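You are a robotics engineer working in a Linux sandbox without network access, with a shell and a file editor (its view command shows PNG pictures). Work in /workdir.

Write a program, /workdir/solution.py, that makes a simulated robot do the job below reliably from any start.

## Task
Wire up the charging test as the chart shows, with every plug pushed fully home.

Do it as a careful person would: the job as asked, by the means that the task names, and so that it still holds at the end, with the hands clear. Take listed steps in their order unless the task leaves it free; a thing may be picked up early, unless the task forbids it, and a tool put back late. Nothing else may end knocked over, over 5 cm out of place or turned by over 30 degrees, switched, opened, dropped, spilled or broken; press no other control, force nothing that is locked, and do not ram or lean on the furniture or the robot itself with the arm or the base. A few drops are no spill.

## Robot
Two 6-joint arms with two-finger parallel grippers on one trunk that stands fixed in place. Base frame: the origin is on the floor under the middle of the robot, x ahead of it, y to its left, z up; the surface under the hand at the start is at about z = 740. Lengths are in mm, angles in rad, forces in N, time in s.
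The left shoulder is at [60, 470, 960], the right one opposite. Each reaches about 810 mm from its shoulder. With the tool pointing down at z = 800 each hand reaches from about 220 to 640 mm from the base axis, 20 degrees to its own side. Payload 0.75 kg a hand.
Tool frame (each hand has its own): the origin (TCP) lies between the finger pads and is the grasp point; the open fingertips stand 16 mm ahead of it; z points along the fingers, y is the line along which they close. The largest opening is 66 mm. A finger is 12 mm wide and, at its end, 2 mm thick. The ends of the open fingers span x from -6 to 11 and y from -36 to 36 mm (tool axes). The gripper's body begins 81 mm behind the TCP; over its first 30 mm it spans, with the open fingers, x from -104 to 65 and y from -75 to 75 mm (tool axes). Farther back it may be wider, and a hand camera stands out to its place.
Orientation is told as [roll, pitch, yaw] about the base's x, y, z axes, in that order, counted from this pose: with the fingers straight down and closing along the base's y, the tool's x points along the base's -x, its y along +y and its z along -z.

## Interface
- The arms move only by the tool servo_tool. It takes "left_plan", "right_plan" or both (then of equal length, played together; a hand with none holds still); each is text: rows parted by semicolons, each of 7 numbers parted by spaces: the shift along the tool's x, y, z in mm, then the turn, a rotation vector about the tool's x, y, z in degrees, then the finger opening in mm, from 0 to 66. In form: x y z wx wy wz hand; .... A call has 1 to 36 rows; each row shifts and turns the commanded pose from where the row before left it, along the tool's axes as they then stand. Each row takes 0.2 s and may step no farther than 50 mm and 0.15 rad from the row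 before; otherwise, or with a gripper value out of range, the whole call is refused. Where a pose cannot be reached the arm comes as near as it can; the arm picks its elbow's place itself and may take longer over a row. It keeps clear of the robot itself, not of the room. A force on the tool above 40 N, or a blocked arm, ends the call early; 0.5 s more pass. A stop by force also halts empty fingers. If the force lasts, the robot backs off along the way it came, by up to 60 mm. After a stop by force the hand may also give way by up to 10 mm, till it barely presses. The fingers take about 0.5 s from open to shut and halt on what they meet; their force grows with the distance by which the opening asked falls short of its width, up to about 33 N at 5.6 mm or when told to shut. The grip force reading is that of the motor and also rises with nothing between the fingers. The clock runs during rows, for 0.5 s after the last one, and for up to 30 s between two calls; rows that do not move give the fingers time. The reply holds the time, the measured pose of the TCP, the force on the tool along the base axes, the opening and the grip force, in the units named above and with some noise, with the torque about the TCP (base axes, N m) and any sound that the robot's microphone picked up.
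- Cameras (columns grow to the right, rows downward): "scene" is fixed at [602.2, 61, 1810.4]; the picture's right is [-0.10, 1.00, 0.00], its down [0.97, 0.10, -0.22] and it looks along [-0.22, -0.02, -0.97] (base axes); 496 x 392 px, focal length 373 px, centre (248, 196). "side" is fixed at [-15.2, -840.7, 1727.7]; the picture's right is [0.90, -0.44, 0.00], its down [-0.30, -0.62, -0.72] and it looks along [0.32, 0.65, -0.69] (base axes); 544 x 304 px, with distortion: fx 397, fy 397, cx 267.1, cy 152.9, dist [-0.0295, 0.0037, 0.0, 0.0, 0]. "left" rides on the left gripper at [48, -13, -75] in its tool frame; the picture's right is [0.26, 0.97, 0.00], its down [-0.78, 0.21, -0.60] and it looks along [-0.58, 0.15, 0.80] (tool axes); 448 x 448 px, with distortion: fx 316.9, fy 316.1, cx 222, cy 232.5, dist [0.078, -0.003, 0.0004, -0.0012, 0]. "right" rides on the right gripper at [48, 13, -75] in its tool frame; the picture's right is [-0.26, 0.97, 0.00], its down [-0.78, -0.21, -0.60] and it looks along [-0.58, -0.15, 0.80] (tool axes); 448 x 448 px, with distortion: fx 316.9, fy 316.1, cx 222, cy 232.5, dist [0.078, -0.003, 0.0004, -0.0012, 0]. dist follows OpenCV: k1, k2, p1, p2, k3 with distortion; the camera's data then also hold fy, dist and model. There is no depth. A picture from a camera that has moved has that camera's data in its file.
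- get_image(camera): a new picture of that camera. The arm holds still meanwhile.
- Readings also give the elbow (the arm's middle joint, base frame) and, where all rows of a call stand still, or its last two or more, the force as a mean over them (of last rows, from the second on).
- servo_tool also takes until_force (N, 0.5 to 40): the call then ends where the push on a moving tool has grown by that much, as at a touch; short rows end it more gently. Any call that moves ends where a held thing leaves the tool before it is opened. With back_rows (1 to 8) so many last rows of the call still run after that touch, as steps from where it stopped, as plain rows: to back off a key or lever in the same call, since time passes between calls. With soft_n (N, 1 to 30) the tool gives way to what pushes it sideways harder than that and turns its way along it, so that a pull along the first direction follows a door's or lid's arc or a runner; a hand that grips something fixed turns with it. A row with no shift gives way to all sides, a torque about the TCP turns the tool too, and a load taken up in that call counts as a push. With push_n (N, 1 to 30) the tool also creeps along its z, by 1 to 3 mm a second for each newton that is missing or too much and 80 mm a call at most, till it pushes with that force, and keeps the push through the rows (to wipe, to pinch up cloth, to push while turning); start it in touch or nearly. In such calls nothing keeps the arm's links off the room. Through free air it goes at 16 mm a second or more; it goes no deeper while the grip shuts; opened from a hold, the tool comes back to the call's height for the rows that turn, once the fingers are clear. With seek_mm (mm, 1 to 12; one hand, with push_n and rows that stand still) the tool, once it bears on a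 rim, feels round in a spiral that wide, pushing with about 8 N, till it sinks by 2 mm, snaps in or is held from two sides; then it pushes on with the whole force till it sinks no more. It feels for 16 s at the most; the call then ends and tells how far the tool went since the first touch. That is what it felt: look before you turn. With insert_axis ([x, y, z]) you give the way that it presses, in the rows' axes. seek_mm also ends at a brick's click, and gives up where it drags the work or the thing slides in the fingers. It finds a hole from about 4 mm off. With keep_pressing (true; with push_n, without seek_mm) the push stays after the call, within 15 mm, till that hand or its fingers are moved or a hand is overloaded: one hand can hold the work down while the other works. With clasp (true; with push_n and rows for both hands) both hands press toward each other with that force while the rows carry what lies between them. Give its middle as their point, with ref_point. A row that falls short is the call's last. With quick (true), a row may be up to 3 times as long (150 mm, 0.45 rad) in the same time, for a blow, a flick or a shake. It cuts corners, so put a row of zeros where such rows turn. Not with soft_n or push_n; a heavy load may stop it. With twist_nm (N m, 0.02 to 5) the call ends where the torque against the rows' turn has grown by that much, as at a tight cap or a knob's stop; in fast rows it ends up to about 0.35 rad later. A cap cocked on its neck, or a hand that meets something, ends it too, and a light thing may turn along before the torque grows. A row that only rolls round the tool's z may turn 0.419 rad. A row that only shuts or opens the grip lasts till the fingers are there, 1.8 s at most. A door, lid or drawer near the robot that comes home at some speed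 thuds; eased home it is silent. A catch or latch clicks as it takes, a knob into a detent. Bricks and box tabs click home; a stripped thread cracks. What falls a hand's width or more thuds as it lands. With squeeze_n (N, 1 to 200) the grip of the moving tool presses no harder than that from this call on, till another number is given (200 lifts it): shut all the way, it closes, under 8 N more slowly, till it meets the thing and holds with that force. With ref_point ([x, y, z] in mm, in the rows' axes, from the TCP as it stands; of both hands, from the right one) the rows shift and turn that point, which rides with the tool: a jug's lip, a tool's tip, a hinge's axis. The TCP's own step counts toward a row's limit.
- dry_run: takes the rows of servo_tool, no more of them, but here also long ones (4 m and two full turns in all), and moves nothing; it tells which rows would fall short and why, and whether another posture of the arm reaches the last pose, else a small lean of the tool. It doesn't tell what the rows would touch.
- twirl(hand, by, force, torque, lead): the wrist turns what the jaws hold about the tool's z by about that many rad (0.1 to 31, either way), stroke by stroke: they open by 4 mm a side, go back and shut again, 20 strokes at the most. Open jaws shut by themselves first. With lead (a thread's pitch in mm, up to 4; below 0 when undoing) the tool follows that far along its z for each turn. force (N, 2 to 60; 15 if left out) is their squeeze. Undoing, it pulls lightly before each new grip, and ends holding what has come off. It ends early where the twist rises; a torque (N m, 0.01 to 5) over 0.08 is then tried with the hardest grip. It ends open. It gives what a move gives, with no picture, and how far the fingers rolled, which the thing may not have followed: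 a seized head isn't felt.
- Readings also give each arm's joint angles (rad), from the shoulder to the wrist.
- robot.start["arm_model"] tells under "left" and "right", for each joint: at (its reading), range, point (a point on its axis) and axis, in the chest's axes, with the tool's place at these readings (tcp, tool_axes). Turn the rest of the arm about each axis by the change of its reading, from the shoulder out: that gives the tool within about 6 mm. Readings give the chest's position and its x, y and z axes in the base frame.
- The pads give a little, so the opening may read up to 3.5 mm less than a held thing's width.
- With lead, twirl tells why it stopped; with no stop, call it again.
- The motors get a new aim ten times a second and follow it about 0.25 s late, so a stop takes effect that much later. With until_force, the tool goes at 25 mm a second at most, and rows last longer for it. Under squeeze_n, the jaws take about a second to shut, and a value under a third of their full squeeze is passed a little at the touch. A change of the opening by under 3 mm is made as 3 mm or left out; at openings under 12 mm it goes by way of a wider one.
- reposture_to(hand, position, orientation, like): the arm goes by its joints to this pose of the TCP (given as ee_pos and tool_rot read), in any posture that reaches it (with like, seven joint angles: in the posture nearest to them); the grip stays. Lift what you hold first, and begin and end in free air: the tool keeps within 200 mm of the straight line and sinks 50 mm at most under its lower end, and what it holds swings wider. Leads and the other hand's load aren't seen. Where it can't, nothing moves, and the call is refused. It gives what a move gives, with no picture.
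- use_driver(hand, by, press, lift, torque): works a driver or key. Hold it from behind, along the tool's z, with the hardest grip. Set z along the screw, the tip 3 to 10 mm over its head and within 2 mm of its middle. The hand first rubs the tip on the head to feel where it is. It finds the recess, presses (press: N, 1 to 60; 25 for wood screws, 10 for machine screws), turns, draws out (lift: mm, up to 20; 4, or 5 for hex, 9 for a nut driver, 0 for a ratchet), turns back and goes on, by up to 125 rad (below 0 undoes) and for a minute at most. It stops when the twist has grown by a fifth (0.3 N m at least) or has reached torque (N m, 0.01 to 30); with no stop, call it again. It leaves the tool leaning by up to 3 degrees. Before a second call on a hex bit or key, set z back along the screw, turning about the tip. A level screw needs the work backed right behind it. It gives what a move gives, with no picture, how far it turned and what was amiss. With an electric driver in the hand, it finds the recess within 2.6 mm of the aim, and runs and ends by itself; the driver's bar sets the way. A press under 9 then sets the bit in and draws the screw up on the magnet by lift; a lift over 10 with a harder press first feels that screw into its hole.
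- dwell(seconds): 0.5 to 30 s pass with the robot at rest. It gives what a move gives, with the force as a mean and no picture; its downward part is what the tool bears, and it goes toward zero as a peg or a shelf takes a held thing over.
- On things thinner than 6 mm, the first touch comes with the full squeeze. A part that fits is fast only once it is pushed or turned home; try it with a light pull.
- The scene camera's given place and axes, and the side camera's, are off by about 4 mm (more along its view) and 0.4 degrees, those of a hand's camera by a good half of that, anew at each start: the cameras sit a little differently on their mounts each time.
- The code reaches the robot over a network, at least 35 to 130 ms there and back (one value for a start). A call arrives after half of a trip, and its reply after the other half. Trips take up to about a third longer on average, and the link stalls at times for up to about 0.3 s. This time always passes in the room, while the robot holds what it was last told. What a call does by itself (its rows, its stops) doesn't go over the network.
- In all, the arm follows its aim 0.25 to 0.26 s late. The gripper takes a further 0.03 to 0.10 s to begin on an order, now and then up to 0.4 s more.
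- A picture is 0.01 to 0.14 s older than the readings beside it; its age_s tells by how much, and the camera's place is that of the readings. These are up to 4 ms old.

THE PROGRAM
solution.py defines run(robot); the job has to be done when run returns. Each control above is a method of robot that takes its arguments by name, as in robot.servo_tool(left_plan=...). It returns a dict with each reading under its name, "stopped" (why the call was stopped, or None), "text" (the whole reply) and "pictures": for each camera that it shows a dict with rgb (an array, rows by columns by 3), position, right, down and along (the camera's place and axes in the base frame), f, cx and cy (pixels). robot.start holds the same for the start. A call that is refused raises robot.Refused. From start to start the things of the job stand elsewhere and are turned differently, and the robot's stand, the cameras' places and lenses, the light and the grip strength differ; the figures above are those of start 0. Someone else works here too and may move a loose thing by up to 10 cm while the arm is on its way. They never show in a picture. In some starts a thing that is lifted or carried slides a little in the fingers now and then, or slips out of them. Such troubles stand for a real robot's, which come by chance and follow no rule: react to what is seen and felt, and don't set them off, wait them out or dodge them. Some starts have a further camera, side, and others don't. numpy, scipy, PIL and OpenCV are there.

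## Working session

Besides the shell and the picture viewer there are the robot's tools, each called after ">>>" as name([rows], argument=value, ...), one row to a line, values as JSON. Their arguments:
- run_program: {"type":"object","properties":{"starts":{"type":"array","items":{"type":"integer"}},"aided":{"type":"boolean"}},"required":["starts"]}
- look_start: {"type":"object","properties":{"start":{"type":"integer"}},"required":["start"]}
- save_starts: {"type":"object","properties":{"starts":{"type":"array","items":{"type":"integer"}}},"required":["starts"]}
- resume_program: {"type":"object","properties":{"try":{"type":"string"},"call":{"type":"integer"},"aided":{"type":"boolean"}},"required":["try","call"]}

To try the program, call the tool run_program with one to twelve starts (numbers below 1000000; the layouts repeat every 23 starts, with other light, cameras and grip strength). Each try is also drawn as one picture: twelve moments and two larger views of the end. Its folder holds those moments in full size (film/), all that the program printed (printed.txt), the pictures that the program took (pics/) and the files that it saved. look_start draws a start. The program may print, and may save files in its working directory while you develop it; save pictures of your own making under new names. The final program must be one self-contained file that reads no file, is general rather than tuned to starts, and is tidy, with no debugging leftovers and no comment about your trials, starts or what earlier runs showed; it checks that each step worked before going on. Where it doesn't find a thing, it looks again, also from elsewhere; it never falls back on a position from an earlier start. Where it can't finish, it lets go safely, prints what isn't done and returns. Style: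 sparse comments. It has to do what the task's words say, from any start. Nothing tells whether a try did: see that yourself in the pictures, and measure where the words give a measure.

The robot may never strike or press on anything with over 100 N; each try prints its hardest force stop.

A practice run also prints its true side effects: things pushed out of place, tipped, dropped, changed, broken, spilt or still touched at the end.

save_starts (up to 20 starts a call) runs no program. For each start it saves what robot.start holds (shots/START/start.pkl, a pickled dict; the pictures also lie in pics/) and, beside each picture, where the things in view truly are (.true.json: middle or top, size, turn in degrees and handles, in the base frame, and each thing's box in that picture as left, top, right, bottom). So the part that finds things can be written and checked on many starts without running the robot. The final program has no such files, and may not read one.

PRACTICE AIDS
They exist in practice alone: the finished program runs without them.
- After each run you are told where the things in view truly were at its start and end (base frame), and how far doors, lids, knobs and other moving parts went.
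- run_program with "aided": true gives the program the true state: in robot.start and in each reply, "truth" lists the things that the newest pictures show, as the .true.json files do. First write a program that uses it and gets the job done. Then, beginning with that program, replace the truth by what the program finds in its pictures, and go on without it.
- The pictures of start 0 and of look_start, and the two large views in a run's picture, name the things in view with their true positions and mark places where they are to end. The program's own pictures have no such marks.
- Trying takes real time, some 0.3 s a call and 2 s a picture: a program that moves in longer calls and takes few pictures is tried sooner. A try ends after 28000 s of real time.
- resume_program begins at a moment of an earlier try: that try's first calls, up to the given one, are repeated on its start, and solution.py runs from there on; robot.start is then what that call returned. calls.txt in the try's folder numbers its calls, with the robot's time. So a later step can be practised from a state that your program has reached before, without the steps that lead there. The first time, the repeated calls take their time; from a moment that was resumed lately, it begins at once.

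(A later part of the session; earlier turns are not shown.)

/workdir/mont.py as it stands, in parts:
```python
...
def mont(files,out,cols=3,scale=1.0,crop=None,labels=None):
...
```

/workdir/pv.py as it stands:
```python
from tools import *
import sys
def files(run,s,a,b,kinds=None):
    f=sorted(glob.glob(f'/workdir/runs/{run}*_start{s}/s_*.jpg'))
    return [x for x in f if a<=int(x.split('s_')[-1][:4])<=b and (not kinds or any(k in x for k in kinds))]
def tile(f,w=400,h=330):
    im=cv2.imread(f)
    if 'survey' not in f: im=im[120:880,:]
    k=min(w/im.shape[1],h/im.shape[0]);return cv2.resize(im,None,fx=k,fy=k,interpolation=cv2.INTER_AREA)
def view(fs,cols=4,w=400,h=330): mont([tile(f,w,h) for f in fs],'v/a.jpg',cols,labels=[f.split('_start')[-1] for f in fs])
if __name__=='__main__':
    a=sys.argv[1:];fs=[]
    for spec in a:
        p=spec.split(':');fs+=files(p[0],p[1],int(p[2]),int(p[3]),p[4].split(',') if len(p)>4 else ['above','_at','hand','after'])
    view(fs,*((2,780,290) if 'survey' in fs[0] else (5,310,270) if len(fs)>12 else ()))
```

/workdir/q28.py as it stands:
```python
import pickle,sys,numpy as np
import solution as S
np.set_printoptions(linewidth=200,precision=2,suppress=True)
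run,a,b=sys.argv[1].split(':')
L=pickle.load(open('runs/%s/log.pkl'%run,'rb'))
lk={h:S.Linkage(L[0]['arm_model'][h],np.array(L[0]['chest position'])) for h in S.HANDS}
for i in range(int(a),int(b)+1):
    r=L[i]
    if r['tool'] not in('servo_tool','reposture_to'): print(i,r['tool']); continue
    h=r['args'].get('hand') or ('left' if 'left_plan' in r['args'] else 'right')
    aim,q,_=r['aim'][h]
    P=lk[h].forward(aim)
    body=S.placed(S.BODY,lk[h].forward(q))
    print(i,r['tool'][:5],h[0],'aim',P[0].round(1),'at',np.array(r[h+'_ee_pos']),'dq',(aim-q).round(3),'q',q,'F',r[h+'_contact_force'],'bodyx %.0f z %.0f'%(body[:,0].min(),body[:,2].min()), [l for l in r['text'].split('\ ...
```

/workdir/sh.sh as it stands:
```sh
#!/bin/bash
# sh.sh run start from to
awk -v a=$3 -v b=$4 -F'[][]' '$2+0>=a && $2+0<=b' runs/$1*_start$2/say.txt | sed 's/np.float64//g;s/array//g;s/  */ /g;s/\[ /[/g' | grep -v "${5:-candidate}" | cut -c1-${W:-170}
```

View /workdir/v/b.jpg

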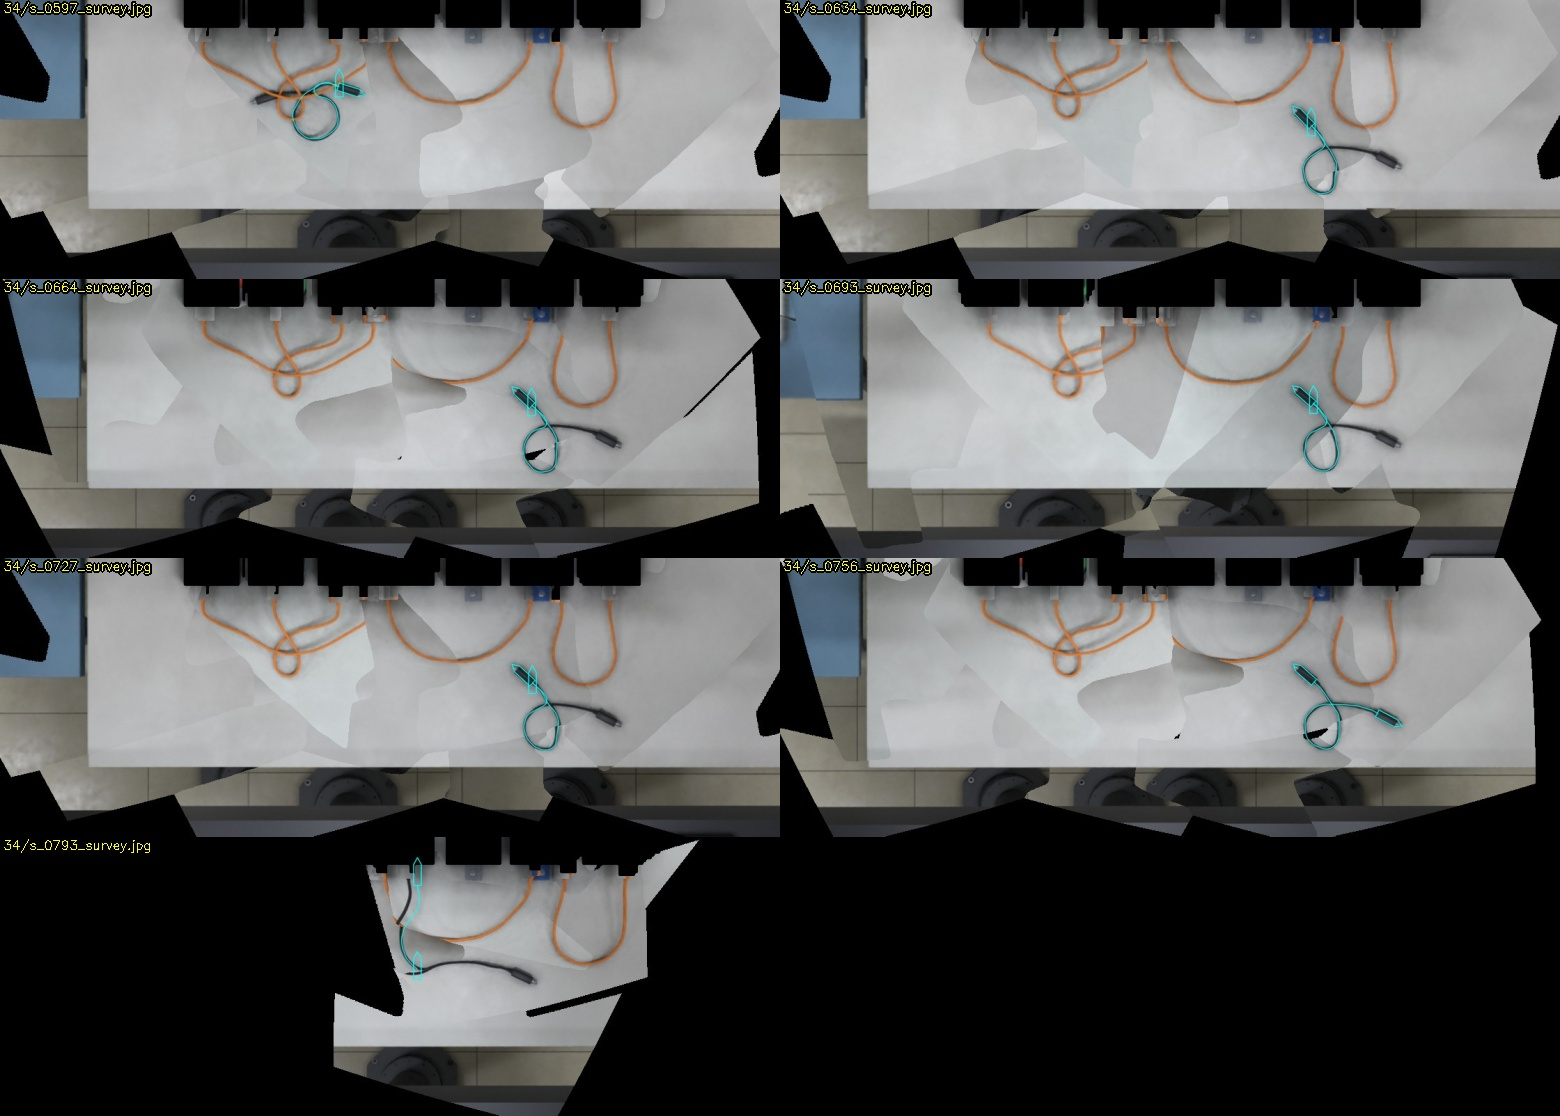

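View /workdir/v/a.jpg

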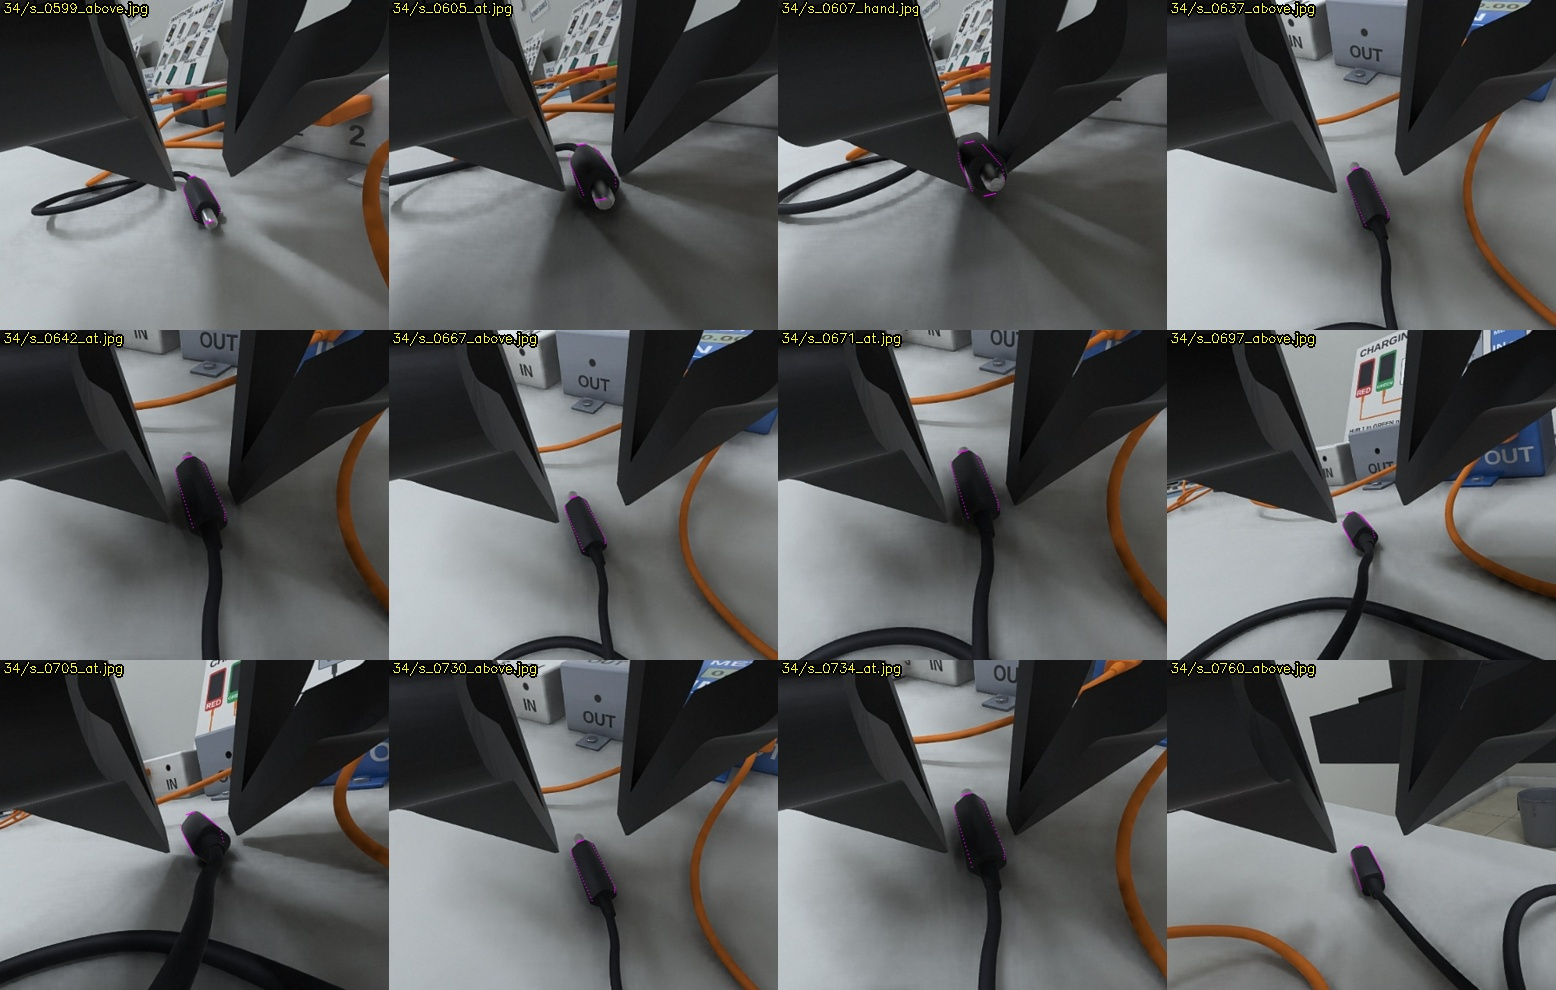

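```bash
cd /workdir && W=200 ./sh.sh 031 34 597 800 "XXX" | grep candidate; W=180 ./sh.sh 031 31 120 420 "candidate\|touch\|lined\|  gap\|mount\|absorb\|stations\|lead\|option" | sed 's/REPLY stopped in row \(.\).*: the \(force\|arm\).*/STOP \1 \2/'; cat off.py rep.py
```

```text
[597] candidate [-89. 60.] 250 [(0.98, np.True_), (0.98, np.True_)]
[597] candidate [-103. 182.] 90 [(0.34, np.True_), (0.34, np.True_)]
[597] candidate [-83. 97.] 290 [(0.25, np.True_), (0.25, np.True_)]
[597] candidate [-90. 113.] 120 [(0.43, np.True_), (0.43, np.True_)]
[597] candidate [-158. 115.] 90 [(0.15, np.True_), (0.15, np.True_)]
[597] candidate [-117. 133.] 160 [(0.18, np.True_), (0.18, np.True_)]
[597] candidate [-94. 143.] 260 [(0.31, np.True_), (0.31, np.True_)]
[597] candidate [32. 300.] 180 [(0.1, np.True_), (0.1, np.True_)]
[597] candidate [20. -165.] 180 [(0.21, np.True_), (0.21, np.True_)]
[597] candidate [27. -76.] 180 [(0.33, np.True_), (0.33, np.True_)]
[597] candidate [29. -364.] 180 [(0.12, np.True_), (0.12, np.True_)]
[597] candidate [-6. -121.] 100 [(0.14, np.True_), (0.14, np.True_)]
[597] candidate [-8. -327.] 270 [(0.0, np.True_), (0.0, np.True_)]
[634] candidate [-131. -196.] 40 [(0.69, np.True_), (0.69, np.True_)]
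[634] candidate [-187. -309.] 250 [(0.33, np.True_), (0.33, np.True_)]
[634] candidate [-222. -236.] 170 [(0.0, np.True_), (0.0, np.True_)]
[634] candidate [-173. -234.] 90 [(0.2, np.True_), (0.2, np.True_)]
[634] candidate [-175. -274.] 70 [(0.17, np.True_), (0.17, np.True_)]
[634] candidate [-172. -262.] 270 [(0.15, np.True_), (0.15, np.True_)]
[634] candidate [31. 300.] 180 [(0.12, np.True_), (0.12, np.True_)]
[634] candidate [20. -167.] 180 [(0.04, np.True_), (0.04, np.True_)]
[634] candidate [20. -166.] 180 [(0.24, np.True_), (0.24, np.True_)]
[634] candidate [20. -165.] 180 [(0.24, np.True_), (0.24, np.True_)]
[634] candidate [21. -167.] 180 [(0.06, np.True_), (0.06, np.True_)]
[634] candidate [21. -166.] 180 [(0.25, np.True_), (0.25, np.True_)]
[634] candidate [21. -165.] 180 [(0.24, np.True_), (0.24, np.True_)]
[634] candidate [22. -167.] 180 [(0.06, np.True_), (0.06, np.True_)]
[634] candidate [22. -166.] 180 [(0.25, np.True_), (0.25, np.True_)]
[634] candidate [22. -165.] 180 [(0.25, np.True_), (0.25, np.True_)]
[634] candidate [27. -76.] 180 [(0.31, np.True_), (0.31, np.True_)]
[634] candidate [-188. -202.] 130 [(0.0, np.True_), (0.0, np.True_)]
[664] candidate [-131. -192.] 50 [(0.67, np.True_), (0.67, np.True_)]
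[664] candidate [-187. -309.] 250 [(0.3, np.True_), (0.3, np.True_)]
[664] candidate [-172. -236.] 90 [(0.16, np.True_), (0.16, np.True_)]
[664] candidate [-174. -273.] 70 [(0.0, np.True_), (0.0, np.True_)]
[664] candidate [-215. -240.] 180 [(0.17, np.True_), (0.17, np.True_)]
[664] candidate [-195. -239.] 0 [(0.17, np.True_), (0.17, np.True_)]
[664] candidate [20. -269.] 180 [(0.0, np.True_), (0.0, np.True_)]
[664] candidate [15. -165.] 180 [(0.12, np.True_), (0.12, np.True_)]
[664] candidate [-186. -203.] 130 [(0.0, np.True_), (0.0, np.True_)]
[664] candidate [28. 302.] 180 [(0.09, np.True_), (0.09, np.True_)]
[664] candidate [-7. -128.] 100 [(0.0, np.True_), (0.0, np.True_)]
[664] candidate [-235. -226.] 110 [(0.0, np.True_), (0.0, np.True_)]
[664] candidate [27. -73.] 180 [(0.01, np.True_), (0.01, np.True_)]
[664] candidate [27. -72.] 180 [(0.0, np.True_), (0.0, np.True_)]
[664] candidate [28. -73.] 180 [(0.01, np.True_), (0.01, np.True_)]
[664] candidate [-8. 6.] 260 [(0.0, np.True_), (0.0, np.True_)]
[693] candidate [-130. -195.] 50 [(0.73, np.True_), (0.73, np.True_)]
[693] candidate [-187. -309.] 250 [(0.35, np.True_), (0.35, np.True_)]
[693] candidate [-174. -273.] 70 [(0.16, np.True_), (0.16, np.True_)]
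[693] candidate [-196. -239.] 0 [(0.0, np.True_), (0.0, np.True_)]
[693] candidate [-170. -238.] 80 [(0.27, np.True_), (0.27, np.True_)]
[693] candidate [-171. -250.] 80 [(0.0, np.True_), (0.0, np.True_)]
[693] candidate [-208. -240.] 190 [(0.0, np.True_), (0.0, np.True_)]
[693] candidate [-217. -239.] 180 [(0.0, np.True_), (0.0, np.True_)]
[693] candidate [13. 209.] 180 [(0.0, np.True_), (0.0, np.True_)]
[693] candidate [16. -165.] 180 [(0.17, np.True_), (0.17, np.True_)]
[693] candidate [28. -365.] 180 [(0.0, np.True_), (0.0, np.True_)]
[693] candidate [-7. -120.] 260 [(0.12, np.True_), (0.12, np.True_)]
[693] candidate [-183. -204.] 120 [(0.0, np.True_), (0.0, np.True_)]
[693] candidate [14. -73.] 180 [(0.0, np.True_), (0.0, np.True_)]
[727] candidate [-129. -194.] 50 [(0.71, np.True_), (0.71, np.True_)]
[727] candidate [-187. -309.] 250 [(0.32, np.True_), (0.32, np.True_)]
[727] candidate [-214. -241.] 180 [(0.12, np.True_), (0.12, np.True_)]
[727] candidate [-172. -238.] 90 [(0.09, np.True_), (0.09, np.True_)]
[727] candidate [-174. -273.] 70 [(0.16, np.True_), (0.16, np.True_)]
[727] candidate [-195. -241.] 0 [(0.0, np.True_), (0.0, np.True_)]
[727] candidate [19. -167.] 180 [(0.0, np.True_), (0.0, np.True_)]
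[727] candidate [19. -166.] 180 [(0.19, np.True_), (0.19, np.True_)]
[727] candidate [19. -165.] 180 [(0.2, np.True_), (0.2, np.True_)]
[727] candidate [20. -167.] 180 [(0.0, np.True_), (0.0, np.True_)]
[727] candidate [20. -166.] 180 [(0.19, np.True_), (0.19, np.True_)]
[727] candidate [20. -165.] 180 [(0.19, np.True_), (0.19, np.True_)]
[727] candidate [21. -167.] 180 [(0.0, np.True_), (0.0, np.True_)]
[727] candidate [21. -166.] 180 [(0.19, np.True_), (0.19, np.True_)]
[727] candidate [21. -165.] 180 [(0.2, np.True_), (0.2, np.True_)]
[727] candidate [22. -167.] 180 [(0.04, np.True_), (0.04, np.True_)]
[727] candidate [22. -166.] 180 [(0.22, np.True_), (0.22, np.True_)]
[727] candidate [22. -165.] 180 [(0.22, np.True_), (0.22, np.True_)]
[756] candidate [-128. -196.] 50 [(0.68, np.True_), (0.68, np.True_)]
[756] candidate [-190. -313.] 240 [(0.59, np.True_), (0.59, np.True_)]
[756] candidate [-169. -239.] 80 [(0.24, np.True_), (0.24, np.True_)]
[756] candidate [-174. -274.] 70 [(0.0, np.True_), (0.0, np.True_)]
[756] candidate [-209. -243.] 180 [(0.06, np.True_), (0.06, np.True_)]
[756] candidate [-192. -243.] 0 [(0.15, np.True_), (0.15, np.True_)]
[756] candidate [-170. -256.] 270 [(0.1, np.True_), (0.1, np.True_)]
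[756] candidate [18. -269.] 180 [(0.0, np.True_), (0.0, np.True_)]
[756] candidate [15. -165.] 180 [(0.12, np.True_), (0.12, np.True_)]
[756] candidate [-181. -205.] 120 [(0.0, np.True_), (0.0, np.True_)]
[756] candidate [-7. -128.] 100 [(0.0, np.True_), (0.0, np.True_)]
[756] candidate [29. 302.] 180 [(0.0, np.True_), (0.0, np.True_)]
[756] candidate [-233. -223.] 90 [(0.11, np.True_), (0.11, np.True_)]
[756] candidate [27. -73.] 180 [(0.0, np.True_), (0.0, np.True_)]
[756] candidate [27. -72.] 180 [(0.02, np.True_), (0.02, np.True_)]
[756] candidate [28. -73.] 180 [(0.0, np.True_), (0.0, np.True_)]
[756] candidate [28. -72.] 180 [(0.01, np.True_), (0.01, np.True_)]
[756] candidate [-8. 6.] 270 [(0.0, np.True_), (0.0, np.True_)]
[793] candidate [-157. -187.] 250 [(0.36, np.True_), (0.36, np.True_)]
[793] candidate [-144. -147.] 70 [(0.23, np.True_), (0.23, np.True_)]
[793] candidate [-151. -52.] 110 [(0.0, np.True_), (0.0, np.True_)]
[793] candidate [-141. -132.] 270 [(0.0, np.True_), (0.0, np.True_)]
[793] candidate [-70. -20.] 160 [(0.0, np.True_), (0.0, np.True_)]
[793] candidate [14. -165.] 180 [(0.1, np.True_), (0.1, np.True_)]
[793] candidate [-86. -16.] 0 [(0.0, np.True_), (0.0, np.True_)]
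[793] candidate [-144. -73.] 290 [(0.0, np.True_), (0.0, np.True_)]
[793] candidate [-140. -96.] 90 [(0.0, np.True_), (0.0, np.True_)]
[793] candidate [-138. -29.] 210 [(0.0, np.True_), (0.0, np.True_)]
[793] candidate [-123. -20.] 30 [(0.0, np.True_), (0.0, np.True_)]
[793] candidate [-7. -122.] 100 [(0.03, np.True_), (0.03, np.True_)]
[793] candidate [-33. -28.] 0 [(0.0, np.True_), (0.0, np.True_)]
[793] candidate [-103. -16.] 10 [(0.0, np.True_), (0.0, np.True_)]
[793] candidate [-5. -109.] 90 [(0.0, np.True_), (0.0, np.True_)]
[793] candidate [27. -73.] 180 [(0.0, np.True_), (0.0, np.True_)]
[793] candidate [27. -72.] 180 [(0.02, np.True_), (0.02, np.True_)]
[120] gap METER OUT 0.80 0.89 out 0.7 skew 2 [-0.06 0.11]
[120] gap YELLOW phone 0.98 0.81 out -0.1 skew 1 [0.2 0.07]
[120] plan [(1.3, -123, 'HUB IN'), (1.7, 52, 'HUB 3'), (4.3, 277, 'HUB 3'), (4.5, 287, 'HUB 3')]
[120] ===== HUB IN [-21. -39.9 36. ] 0.0 cost 1.1 (([-132. , -176.4, 5.5]), -44) [([-93.08, -244.74, 377.5 ]), ([-95.08, -227.73, 377.5 ]), ([-52. , -39.9, 40. ])]
[120] pick left round [-114.96 -123.36 5.46] 2 (40, 0, -2, 7, 0) mess 0.1 cost 0.5 out [0. 0. 0.] [1.29 0.74 1.22 -0.82 1.13 1.61]
[122] above 0.94 True [-2.04 0.22 -0.42 0.67 0.22 -0.06]
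[128] at miss 0.8 share 1.00 [-0.8 -0.34 0.44 -0.26 -0. -0.09] [0.62 -0.45 -0.03 -0.02 -0.15 0.06] [-1.6 7.1 3.3]
[129] width 10.0 11.0
[130] hand 1.00 [0.03 0.13 0.1 -0.04 -0.01 -0.17] w 10.0
[136] hand 0.89 [0.14 -0.72 0.37 0.06 -2. 0.61] w 10.0
[144] tap aim [0. 0.57 0.4 ]
[145] press 10 [6.44 -1.27 -5.31] [-16.1 8.3 2. ]
[146] press 15 [6.9 -1.51 -6.48] [-22.8 10.1 2.3]
[147] press 19 [7.99 -1.36 -8.31] [-25.5 8.3 1.7]
[148] press 23 [10.9 -1.21 -10.6 ] [-27. 8.5 -0.4]
[149] STOP 3 arm
[149] press 27 [12.84 -0.62 -12.51] [-2. 3.2 1. ]
[150] STOP 6 arm
[150] press 31 [13.71 -0.57 -12.8 ] [-1.7 2.4 1.7]
[153] gap HUB IN 0.44 0.00 out 3.3 skew 3 [1.53 0.48]
[153] TROUBLE the plug is not in HUB IN
[171] gap HUB IN 0.56 0.27 out 1.6 skew 3 [0.52 0.01]
[171] gap HUB IN 0.48 0.00 out 1.8 skew 10 [1.14 0.1 ]
[171] gap METER OUT 0.72 0.87 out 0.6 skew 0 [-0.28 0. ]
[171] gap YELLOW phone 0.93 0.80 out -0.1 skew 0 [-0.54 -0.04]
[171] plan [(1.6, 51, 'HUB 3'), (1.7, -44, 'HUB IN'), (4.2, 277, 'HUB 3'), (4.4, 286, 'HUB 3')]
[171] ===== SUPPLY OUT [-21. -119.85 36. ] 0.0 cost 2.8 (([-105. , 16.65, 5.5 ]), 31) [([-75. , -44.47, 355. ]), ([-47. , 50.15, 355. ]), ([-52. , -119.85, 40. ])]
[171] pick left round [-125.01 -210.32 5.35] -59 (40, 0, -2, 7, 0) mess 0.0 cost 2.2 out [0. 0. 0.] [1.13 0.64 1.4 -0.19 0.42 0.17]
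[174] above 0.99 True [-0.05 -0.25 0.11 -1.06 1.18 -0.45]
[180] at miss 0.9 share 1.00 [-0.49 0.92 0.24 0.04 0.34 -0.02] [-0.16 0.16 -0.91 -0.03 0.05 -0.21] [0.4 -2.6 3.2]
[181] width 10.0 11.0
[182] hand 1.00 [0.17 -0.01 0.36 -0.04 -0. -0.3 ] w 10.0
[188] hand 0.94 [0.15 -0.28 0.41 0.06 -1.6 -0. ] w 10.0
[194] tap aim [0. 0.51 0.4 ]
[195] press 10 [3.53 -0.92 -0.3 ] [-13.1 7.8 -0.6]
[196] press 15 [6.32 -0.85 -0.79] [-19.1 9.3 1.4]
[197] REPLY None ['heard: snap']
[197] press 19 [10.15 -0.95 -0.52] [-19.3 2. 0.9]
[201] gap SUPPLY OUT 0.72 0.61 out -0.2 skew 2 [-0.64 0.27]
[201] SEATED SUPPLY OUT
[208] gap HUB IN 0.37 0.00 out 1.6 skew 1 [0.9 -0.04]
[208] gap HUB IN 0.46 0.00 out -8.0 skew 6 [1.36 -0.01]
[208] gap SUPPLY OUT 1.00 0.75 out 0.3 skew 1 [0.02 -0.01]
[208] ===== HUB IN [-21. -39.9 36. ] 0.0 cost 3.6 None [([-82.77, 22.42, 150. ]), ([-52. , -39.9, 150. ])]
[208] pick left round [-82.77 22.42 5.33] 52 (40, 0, -2, 7, 0) mess 0.0 cost 0.6 out [0. 0. 0.] [1.11 0.79 1.13 -0.68 1.58 2.08]
[211] above 0.89 True [3.38 8.27 2.18 -0.76 -3.57 3.85]
[217] at miss 1.0 share 0.79 [-0.26 0.49 1.48 0.11 -0.08 0.82] [-0.82 -0.27 0.5 0.04 0.05 -0.12] [-4.3 6.4 1.7]
[218] width 10.0 11.0
[219] hand 0.83 [0.03 0.07 0.25 0.2 0.24 -0.12] w 10.0
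[224] hand 0.83 [0.02 -0.08 0.04 0.06 -0.25 0.06] w 10.0
[230] tap aim [0. 0.57 0.4 ]
[231] press 10 [13.7 4.56 0.93] [-9.3 0.9 1.7]
[232] press 15 [13.91 4.12 0.84] [-20.3 6.9 2.5]
[233] press 19 [13.9 3.91 0.73] [-22.9 3.7 3.4]
[236] hand 0.82 [0. -0. 0. 0.05 -0.01 -0.02] w 10.0
[242] tap aim [7. 1.16 -1.12]
[243] press 10 [13.44 4.48 -0.24] [-13.2 6.3 2.6]
[244] press 15 [13.54 4.26 -0.35] [-19.2 4.7 2. ]
[245] press 19 [13.55 4.11 -0.43] [-24.6 6.6 2.4]
[248] hand 0.88 [0.02 -0.16 -0.01 0.13 0.04 -0.17] w 10.0
[254] tap aim [7. 1.36 -0.55]
[255] press 10 [13.56 4.32 0.91] [-10.6 5.5 1.5]
[256] press 15 [13.75 4.11 0.78] [-20.6 6.8 2.4]
[257] press 19 [13.92 3.97 0.63] [-27.2 9.3 3.9]
[260] hand 0.78 [0.01 -0.1 -0. 0.11 0. -0.12] w 10.0
[264] tap aim [7. 1.79 -2.99]
[265] press 10 [13.55 1.55 -2.64] [-9.4 0.1 1.1]
[266] press 15 [13.58 1.23 -2.78] [-22.9 8. 2.4]
[267] press 19 [13.66 1.09 -2.91] [-22.4 2.7 2.2]
[270] hand 0.78 [0. 0. 0. 0.12 -0. -0.03] w 10.0
[274] tap aim [7. 3.72 -1.71]
[275] press 10 [13.83 5.47 -1.53] [-10.5 2.5 1. ]
[276] press 15 [13.85 5.32 -1.78] [-22. 6.4 4.1]
[277] press 19 [13.99 5.07 -1.98] [-25.7 7.4 5.3]
[280] hand 0.94 [-0.03 0.29 0.04 0.07 -0.14 0.23] w 10.0
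[288] tap aim [7. 1.18 -1.55]
[289] press 10 [13.78 0.01 -2.11] [-14.8 3.8 2. ]
[290] press 15 [13.78 -0.21 -2.22] [-21.5 5.8 1.4]
[291] press 19 [13.85 -0.37 -2.36] [-24.9 8.5 3. ]
[294] hand 0.82 [-0.01 0.05 -0.01 0.09 0.03 0.02] w 10.0
[298] tap aim [7. 1.9 0.53]
[299] press 10 [13.93 4.54 1.67] [-11.6 4.6 1.3]
[300] press 15 [14.22 4.3 1.56] [-22.1 7.7 3.1]
[301] press 19 [14.3 4.14 1.43] [-27.7 9.6 3. ]
[304] hand 0.83 [-0. -0.1 -0.02 0.04 -0.07 0.11] w 10.0
[312] tap aim [7. 1.64 -3.41]
[313] press 10 [15.08 -0.18 -4.91] [-12.8 3.4 -0.6]
[314] press 15 [15.91 -0.86 -7.08] [-15.3 3.7 0.1]
[315] press 19 [16.63 -1.14 -7.04] [-26.8 8.2 4.5]
[316] press 23 [16.7 -1.4 -7.2] [-31.9 8.8 4.2]
[317] STOP 3 arm
[317] press 27 [16.78 -0.76 -6.92] [-1.1 2.9 1.7]
[318] STOP 6 arm
[318] press 31 [17. -0.76 -7.2 ] [-1.3 1.6 1. ]
[320] hand 0.82 [0.01 -0.03 0. 0.08 -0.02 -0.05] w 10.0
[326] tap aim [7. 2.23 -1.33]
[327] press 10 [14.54 1.28 -1.42] [-13.8 4.7 2.3]
[328] press 15 [14.63 1.09 -1.54] [-21.1 6. 3.6]
[329] press 19 [14.58 1.04 -1.63] [-26.7 7.7 4.4]
[332] hand 0.82 [0.01 -0.05 0. 0.04 -0.01 -0.05] w 10.0
[338] tap aim [7. 4.13 -0.75]
[339] press 10 [14.57 5.65 0.22] [-10. 1.3 1.9]
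[340] press 15 [14.77 5.53 0.21] [-22.5 6.5 4.4]
[341] press 19 [14.77 5.42 0.11] [-26.5 8.2 3.7]
[344] hand 0.82 [0. -0. 0. 0.09 -0.01 -0.03] w 10.0
[351] tap aim [7. 0.3 -0.8]
[352] press 10 [14.45 2.13 -1.27] [-11. 3.3 2.6]
[353] press 15 [14.55 1.8 -1.38] [-22.7 7.9 4.5]
[354] press 19 [14.65 1.83 -1.57] [-26.4 8.1 5.3]
[357] hand 0.82 [0. 0.02 0.02 0.13 -0.07 -0.02] w 10.0
[362] tap aim [7. 2.08 -0.88]
[363] press 10 [14.81 4.18 -1.15] [-10. 2. 0.8]
[364] press 15 [14.98 3.91 -1.32] [-21.4 6.1 4.1]
[365] press 19 [14.98 3.87 -1.42] [-24.1 4.5 2.6]
[367] TROUBLE the plug does not go in
[389] gap HUB IN 0.39 0.00 out 0.8 skew 3 [1.01 -0.07]
[389] gap HUB IN 0.31 0.00 out 0.3 skew 1 [0.99 0.41]
[389] gap HUB IN 0.35 0.00 out 0.7 skew 2 [-0.84 0.3 ]
[389] gap METER OUT 0.85 0.89 out 0.8 skew 2 [-0.1 0.09]
[389] gap SUPPLY OUT 1.00 0.85 out 0.2 skew 1 [0.02 0.03]
[389] gap YELLOW phone 1.00 0.80 out -0.2 skew 1 [0.24 0.06]
[389] ===== HUB IN [-21. -39.9 36. ] 0.0 cost 6.0 None [([-85.31, 23.03, 150. ]), ([-52. , -39.9, 150. ])]
[389] pick left round [-85.31 23.03 5.37] 41 (40, 0, -2, 7, 0) mess 0.0 cost 0.0 out [0. 0. 0.] [1.14 0.69 1.32 -0.73 1.42 2.03]
[392] above 0.92 True [2.18 2.69 0.62 1.11 0.24 0.85]
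[398] at miss 2.2 share 0.81 [-0.14 0.22 -0.18 0.15 -0.22 -0.52] [1.24 -1.65 0.65 -0.06 -0.01 -0.16] [-2.9 4.9 2.6]
[399] width 10.0 11.0
[400] hand 1.00 [-0.37 0.07 -0.53 -0.42 -0.3 0.34] w 10.0
[405] hand 1.00 [0. -0.19 -0.02 -0. -0.12 0.13] w 10.0
[413] tap aim [0. 0.57 0.4 ]
[414] press 10 [7.37 0.06 -1.06] [-11.2 2.9 0.8]
[415] press 15 [9.54 -0.5 -1.16] [-17.1 3.4 0.6]
[416] REPLY None ['heard: snap']
[416] press 19 [14.23 -0.36 -1.12] [-20. 2.5 0.7]
[420] gap HUB IN 0.96 0.84 out -0.9 skew 1 [-0.48 0.24]
[420] SEATED HUB IN
from rep import *
import time,re
class Refused(Exception): pass
def job_at(R,i):
    R.Refused=Refused
    idx=[];j=i
    while j>0:
        r=R.L[j]
        if r['pictures']:
            R.at(j);h=list(r['pictures'])[0];a=R.cell.arms[h]
            if a.width>60 and a.pose()[0][2]>190: idx.append(j)
            elif idx: break
        j-=1
        if len(idx)>=8 or (idx and j<idx[-1]-8): break
    views=[seen(R,j) for j in idx[::-1]]
    R.at(i);R.cell.seated=set(R.L[i]['seated'])
    job=S.Job(R);job.cell=R.cell
    job.survey=S.Survey([S.Layer(v,R.cell.solids()) for v in views]);job.views=views
    return job
def cloudpic(job,plug,sur,way=None):
    im=mosaic(job.survey).copy();c=(plug.pose[0][:2]-S.Layer.CORNER).astype(int)
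    K=2;im=cv2.resize(im,None,fx=K,fy=K,interpolation=cv2.INTER_CUBIC)
    f=lambda P:((P[:,:2]-S.Layer.CORNER+.5)[:,::-1]*K).astype(np.int32)
    o=np.argsort(sur.points[:,2]);im2=im.copy()
    for (u,v),z in zip(f(sur.points[o]),sur.points[o,2]): cv2.rectangle(im2,(u-1,v-1),(u+2,v+2),(int(255-z*4.5),int(z*4.5),0),-1)
    im=cv2.addWeighted(im,.55,im2,.45,0)
    cv2.polylines(im,[f(plug.cord[:45])],False,(0,0,255))
    if way:
        for sol in S.finger_solids(way.grasp.opening): cv2.polylines(im,[cv2.convexHull(f(S.placed(sol,way.grasp.tool())))],True,(255,0,255))
        cv2.polylines(im,[f(np.array([plug.pose[0],way.out[0],way.goal[0]]))],False,(0,160,0))
    im=cv2.copyMakeBorder(im,300,300,300,300,0)
    return np.ascontiguousarray(im[300+c[0]*K-190:300+c[0]*K+130,300+c[1]*K-190:300+c[1]*K+190][::-1,::-1])
from tools import *
import solution as S
np.set_printoptions(linewidth=220, suppress=True, precision=2)
S.log=lambda *a,**k:print(*a,**k)
class Rep:
    def __init__(s,run):
        s.L=log(run);s.start=s.L[0];s.cell=S.Cell(s);s.B=s.cell.belief
        for h,arm in s.cell.arms.items(): arm.mount=S.find_mount(S.View(s.start['pictures'][h]),arm.mount,arm.width)[0]
    def at(s,i):
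        r=s.L[i];s.B.x=r['x'].copy()
        if r.get('doubt') is not None: s.B.doubt=r['doubt'].copy()
        j=i
        while 'left_ee_pos' not in s.L[j]: j-=1
        for h,a in s.cell.arms.items():
            a.read(s.L[j])
            if 'mount' in r: a.mount=r['mount'][h]
        if r['pictures']:
            h=list(r['pictures'])[0];v=S.View(r['pictures'][h])
            if h in S.HANDS: return s.cell.arms[h],s.cell.frame(s.cell.arms[h],v)
def draw(v,pts=(),scale=2,crop=None):
    im=cv2.resize(v.rgb[...,::-1],None,fx=scale,fy=scale,interpolation=cv2.INTER_CUBIC)
    for k,P in enumerate(pts):
        if len(P):
            for u in v.project(np.array(P)): cv2.circle(im,tuple(int(x) for x in ((u+.5)*scale-.5)*16),14,[(255,0,255),(0,255,0),(255,255,0),(0,0,255)][k%4],-1,cv2.LINE_AA,4)
    if crop:
        c=v.project(np.array(pts[0])).mean(0)*scale;im=cv2.getRectSubPix(im,(crop,crop),tuple(map(float,c)))
    return np.ascontiguousarray(im[::-1,::-1])
def sheet(ims,cols,out='v/m.jpg'):
    ims=list(ims)+[ims[0]*0]*(-len(ims)%cols)
    cv2.imwrite(out,np.vstack([np.hstack(ims[i:i+cols]) for i in range(0,len(ims),cols)]))

def quiet(): S.log=lambda *a,**k:None
def pics(R): return [i for i,r in enumerate(R.L) if i and r['pictures']]
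def seen(R,i):
    arm,v=R.at(i);v.share=R.B.absorb(v,arm);return v
def true_plugs(things,row):
    out=[]
    for t in things:
        if 'plug' in t['name']:
            k=t['name'].split()[0];R=S.turn(np.radians(t['yaw']+90));out.append((k,(np.array(t['centre'])-row-R[:,0]*S.PLUGS[k][2]/2,R),t['tilt'],t['foot_top_z']))
    return out
def rowof(s): return np.array([537,0,740.])+rowoff(s)
def path(p):
    trail,i,L=p;out=[]
    for place,par in trail[::-1]: out.append(place[i]);i=par[i]
    return np.array(out)
def mosaic(sv):
    b=sv.quality.argmax(0)
    return (np.take_along_axis(np.array([l.flat for l in sv.layers]),b[None,...,None],0)[0]*(sv.quality.max(0)>0)[...,None]).clip(0,255).astype(np.uint8)[...,::-1].copy()
def mark(im,p):
    for q in [p]:
        c=np.array([[1,1],[1,-1],[-1,-1],[-1,1]])*q.half[:2];c=np.r_[c[:1],[[q.half[0]+q.nose,0]],c[1:]]@q.pose[1][:2,:2].T+q.pose[0][:2]
        cv2.polylines(im,[((c-S.Layer.CORNER)[:,::-1]*16).astype(np.int32)],True,{'wide':(255,0,0),'narrow':(0,160,0),'round':(0,0,255)}[q.kind],1,cv2.LINE_AA,4)
```

```bash
cd /workdir && python3 pv.py 031:31:120:154:above,_at,hand,after 031:31:208:250:above,_at,hand,after 031:31:389:421:above,_at,hand,after; W=180 ./sh.sh 031 31 136 146 "candidate" ; W=180 ./sh.sh 031 31 224 232 "candidate"; W=180 ./sh.sh 031 31 405 414 "candidate"; python3 q28.py 031_start31:137:150
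```

```text
[136] hand 0.89 [0.14 -0.72 0.37 0.06 -2. 0.61] w 10.0
[141] lined [-4.27 -0.03 -0.95]
[142] touch 2 [2.95 -2.13 1.19] [-4.7 4.4 2.9]
[143] touch 4.5 [4.27 -4.17 1.99] [-5.5 4.9 2.3]
[144] touch 7 [4.12 -3.09 -1.56] [-3.2 3.7 2.1]
[144] tap aim [0. 0.57 0.4 ]
[145] press 10 [6.44 -1.27 -5.31] [-16.1 8.3 2. ]
[146] press 15 [6.9 -1.51 -6.48] [-22.8 10.1 2.3]
[224] hand 0.83 [0.02 -0.08 0.04 0.06 -0.25 0.06] w 10.0
[227] lined [-3.35 -0.56 0.11]
[228] touch 2 [1.47 0.09 0.36] [-4. 3.4 2.2]
[229] touch 4.5 [4.37 0.72 0.15] [-4.6 4.9 2.1]
[230] touch 7 [6.91 -0.34 -0.41] [-4.7 5.8 1. ]
[230] tap aim [0. 0.57 0.4 ]
[231] press 10 [13.7 4.56 0.93] [-9.3 0.9 1.7]
[232] press 15 [13.91 4.12 0.84] [-20.3 6.9 2.5]
[405] hand 1.00 [0. -0.19 -0.02 -0. -0.12 0.13] w 10.0
[410] lined [-3.16 -0.26 0.33]
[411] touch 2 [1.35 -0.79 -0.05] [-3.7 5.4 1.5]
[412] touch 4.5 [5.09 -1.44 -0. ] [-4.1 3.4 0.8]
[413] touch 7 [5.34 -0.63 -1.4 ] [-5.7 6.6 1.7]
[413] tap aim [0. 0.57 0.4 ]
[414] press 10 [7.37 0.06 -1.06] [-11.2 2.9 0.8]
137 servo l aim [456.6  47.9 804.2] at [450.2  52.2 793. ] dq [-0.01 -0.01 -0.02  0.01  0.01 -0.01] q [ 1.01  0.79  1.45 -0.96  0.73  1.61] F [-3.5, 5.1, 2.4] bodyx 324 z 809 
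138 get_image
139 servo l aim [459.1  51.  816.1] at [451.9  55.4 792.4] dq [-0.01 -0.04 -0.01  0.01 -0.   -0.01] q [ 1.01  0.79  1.44 -0.96  0.74  1.6 ] F [3.0, -3.9, -3.6] bodyx 326 z 808 
140 servo l aim [459.3  50.3 816.5] at [451.9  55.4 792.6] dq [-0.01 -0.04 -0.01  0.01 -0.   -0.01] q [ 1.01  0.79  1.45 -0.96  0.74  1.6 ] F [0.0, -1.9, -4.3] bodyx 326 z 808 
141 servo l aim [459.5  50.3 816.8] at [452.   55.4 792.8] dq [-0.01 -0.04 -0.01  0.01 -0.   -0.01] q [ 1.01  0.79  1.45 -0.96  0.74  1.6 ] F [0.8, -2.7, -3.1] bodyx 326 z 808 
142 servo l aim [465.8  49.3 806.1] at [459.1  53.6 794.8] dq [-0.01 -0.01 -0.02  0.    0.   -0.01] q [ 0.99  0.79  1.42 -0.94  0.73  1.58] F [-4.7, 4.4, 2.9] bodyx 333 z 811 
143 servo l aim [468.4  50.  806.1] at [460.4  51.7 795.6] dq [-0.01 -0.01 -0.02 -0.    0.   -0.  ] q [ 0.99  0.8   1.41 -0.93  0.73  1.57] F [-5.5, 4.9, 2.3] bodyx 334 z 812 
144 servo l aim [468.4  54.7 801.2] at [460.3  52.9 792.1] dq [-0.01 -0.01 -0.01 -0.    0.01 -0.01] q [ 0.99  0.8   1.41 -0.94  0.73  1.56] F [-3.2, 3.7, 2.1] bodyx 334 z 808 
145 servo l aim [494.1  66.5 811.6] at [462.7  53.9 788.1] dq [-0.05 -0.02 -0.03 -0.02 -0.   -0.01] q [ 0.99  0.82  1.4  -0.93  0.74  1.55] F [-16.1, 8.3, 2.0] bodyx 337 z 804 
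146 servo l aim [508.9  77.  811.3] at [463.2  53.6 787. ] dq [-0.08 -0.02 -0.04 -0.03 -0.   -0.01] q [ 0.99  0.82  1.39 -0.93  0.74  1.54] F [-22.8, 10.1, 2.3] bodyx 337 z 803 
147 servo l aim [519.1  85.2 813.2] at [464.3  53.7 785.2] dq [-0.1  -0.02 -0.04 -0.04 -0.   -0.01] q [ 0.99  0.83  1.38 -0.92  0.74  1.54] F [-25.5, 8.3, 1.7] bodyx 338 z 801 
148 servo l aim [529.8  94.  814.5] at [467.2  53.8 782.9] dq [-0.12 -0.03 -0.04 -0.05 -0.   -0.  ] q [ 0.98  0.84  1.37 -0.92  0.75  1.53] F [-27.0, 8.5, -0.4] bodyx 341 z 798 
149 servo l aim [542.1 103.3 815.4] at [469.2  54.3 781.1] dq [-0.14 -0.03 -0.04 -0.06 -0.01  0.  ] q [ 0.98  0.85  1.36 -0.92  0.75  1.52] F [-2.0, 3.2, 1.0] bodyx 343 z 796 ['stopped in row 3 (left hand): the arm was blocked; the commanded pose is now the measured one']
150 servo l aim [551.5 114.8 814.8] at [470.   54.3 780.7] dq [-0.17 -0.03 -0.04 -0.06 -0.   -0.01] q [ 0.98  0.85  1.36 -0.92  0.76  1.52] F [-1.7, 2.4, 1.7] bodyx 344 z 794 ['stopped in row 6 (left hand): the arm was blocked; the commanded pose is now the measured one']
```

View /workdir/v/a.jpg

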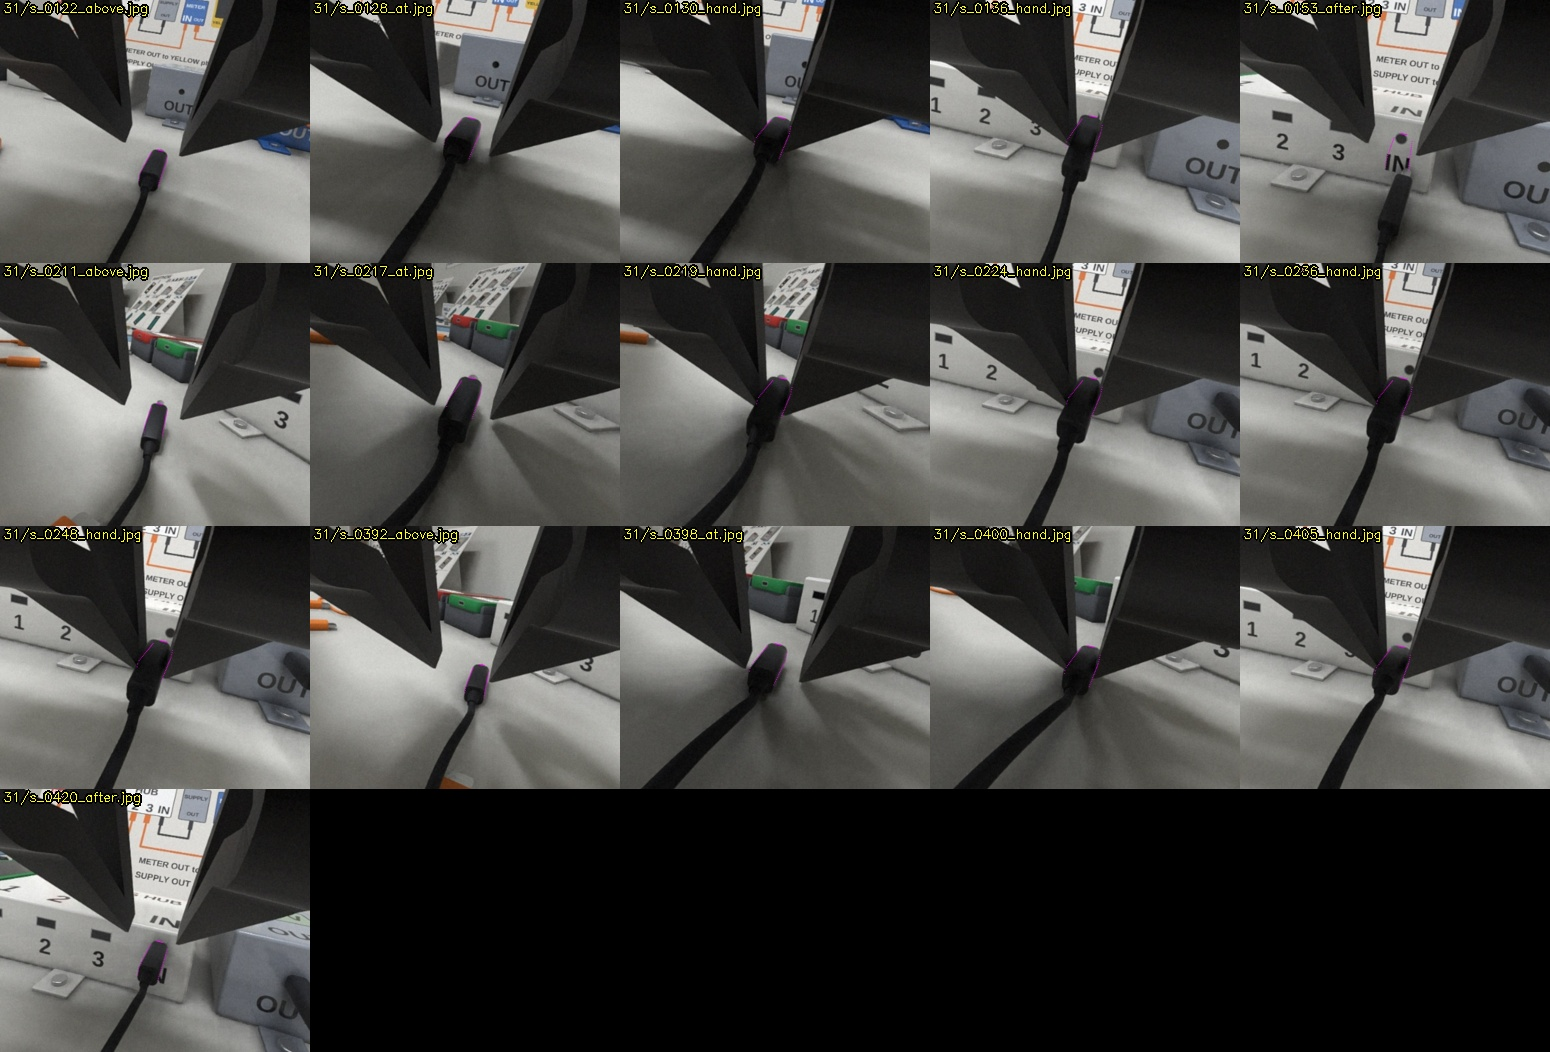

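```bash
cd /workdir && cat > z2.py <<'E'
from pv import *
ims=[];lab=[]
for spec in sys.argv[1:]:
    run,s,*cs=spec.split(':')
    for c in cs:
        for f in files(run,s,int(c),int(c),['above','_at','hand','after']):
            im=cv2.imread(f);m=(im[...,0]>170)&(im[...,2]>170)&(im[...,1]<110)
            m=(im[...,0].astype(int)+im[...,2]-2*im[...,1].astype(int)>150)
            y,x=np.nonzero(m);c0=(float(np.median(x)),float(np.median(y))+40)
            p=cv2.getRectSubPix(im,(260,330),c0);p=((p/255.)**0.55*255).astype(np.uint8)
            ims.append(cv2.resize(p,None,fx=1.2,fy=1.2,interpolation=cv2.INTER_CUBIC));lab.append(f.split('_start')[-1])
mont(ims,'v/a.jpg',5,labels=lab)
E
python3 z2.py 031:31:122:128:130:136:188:211:217:219:224:405
```

```text
(no output)
```

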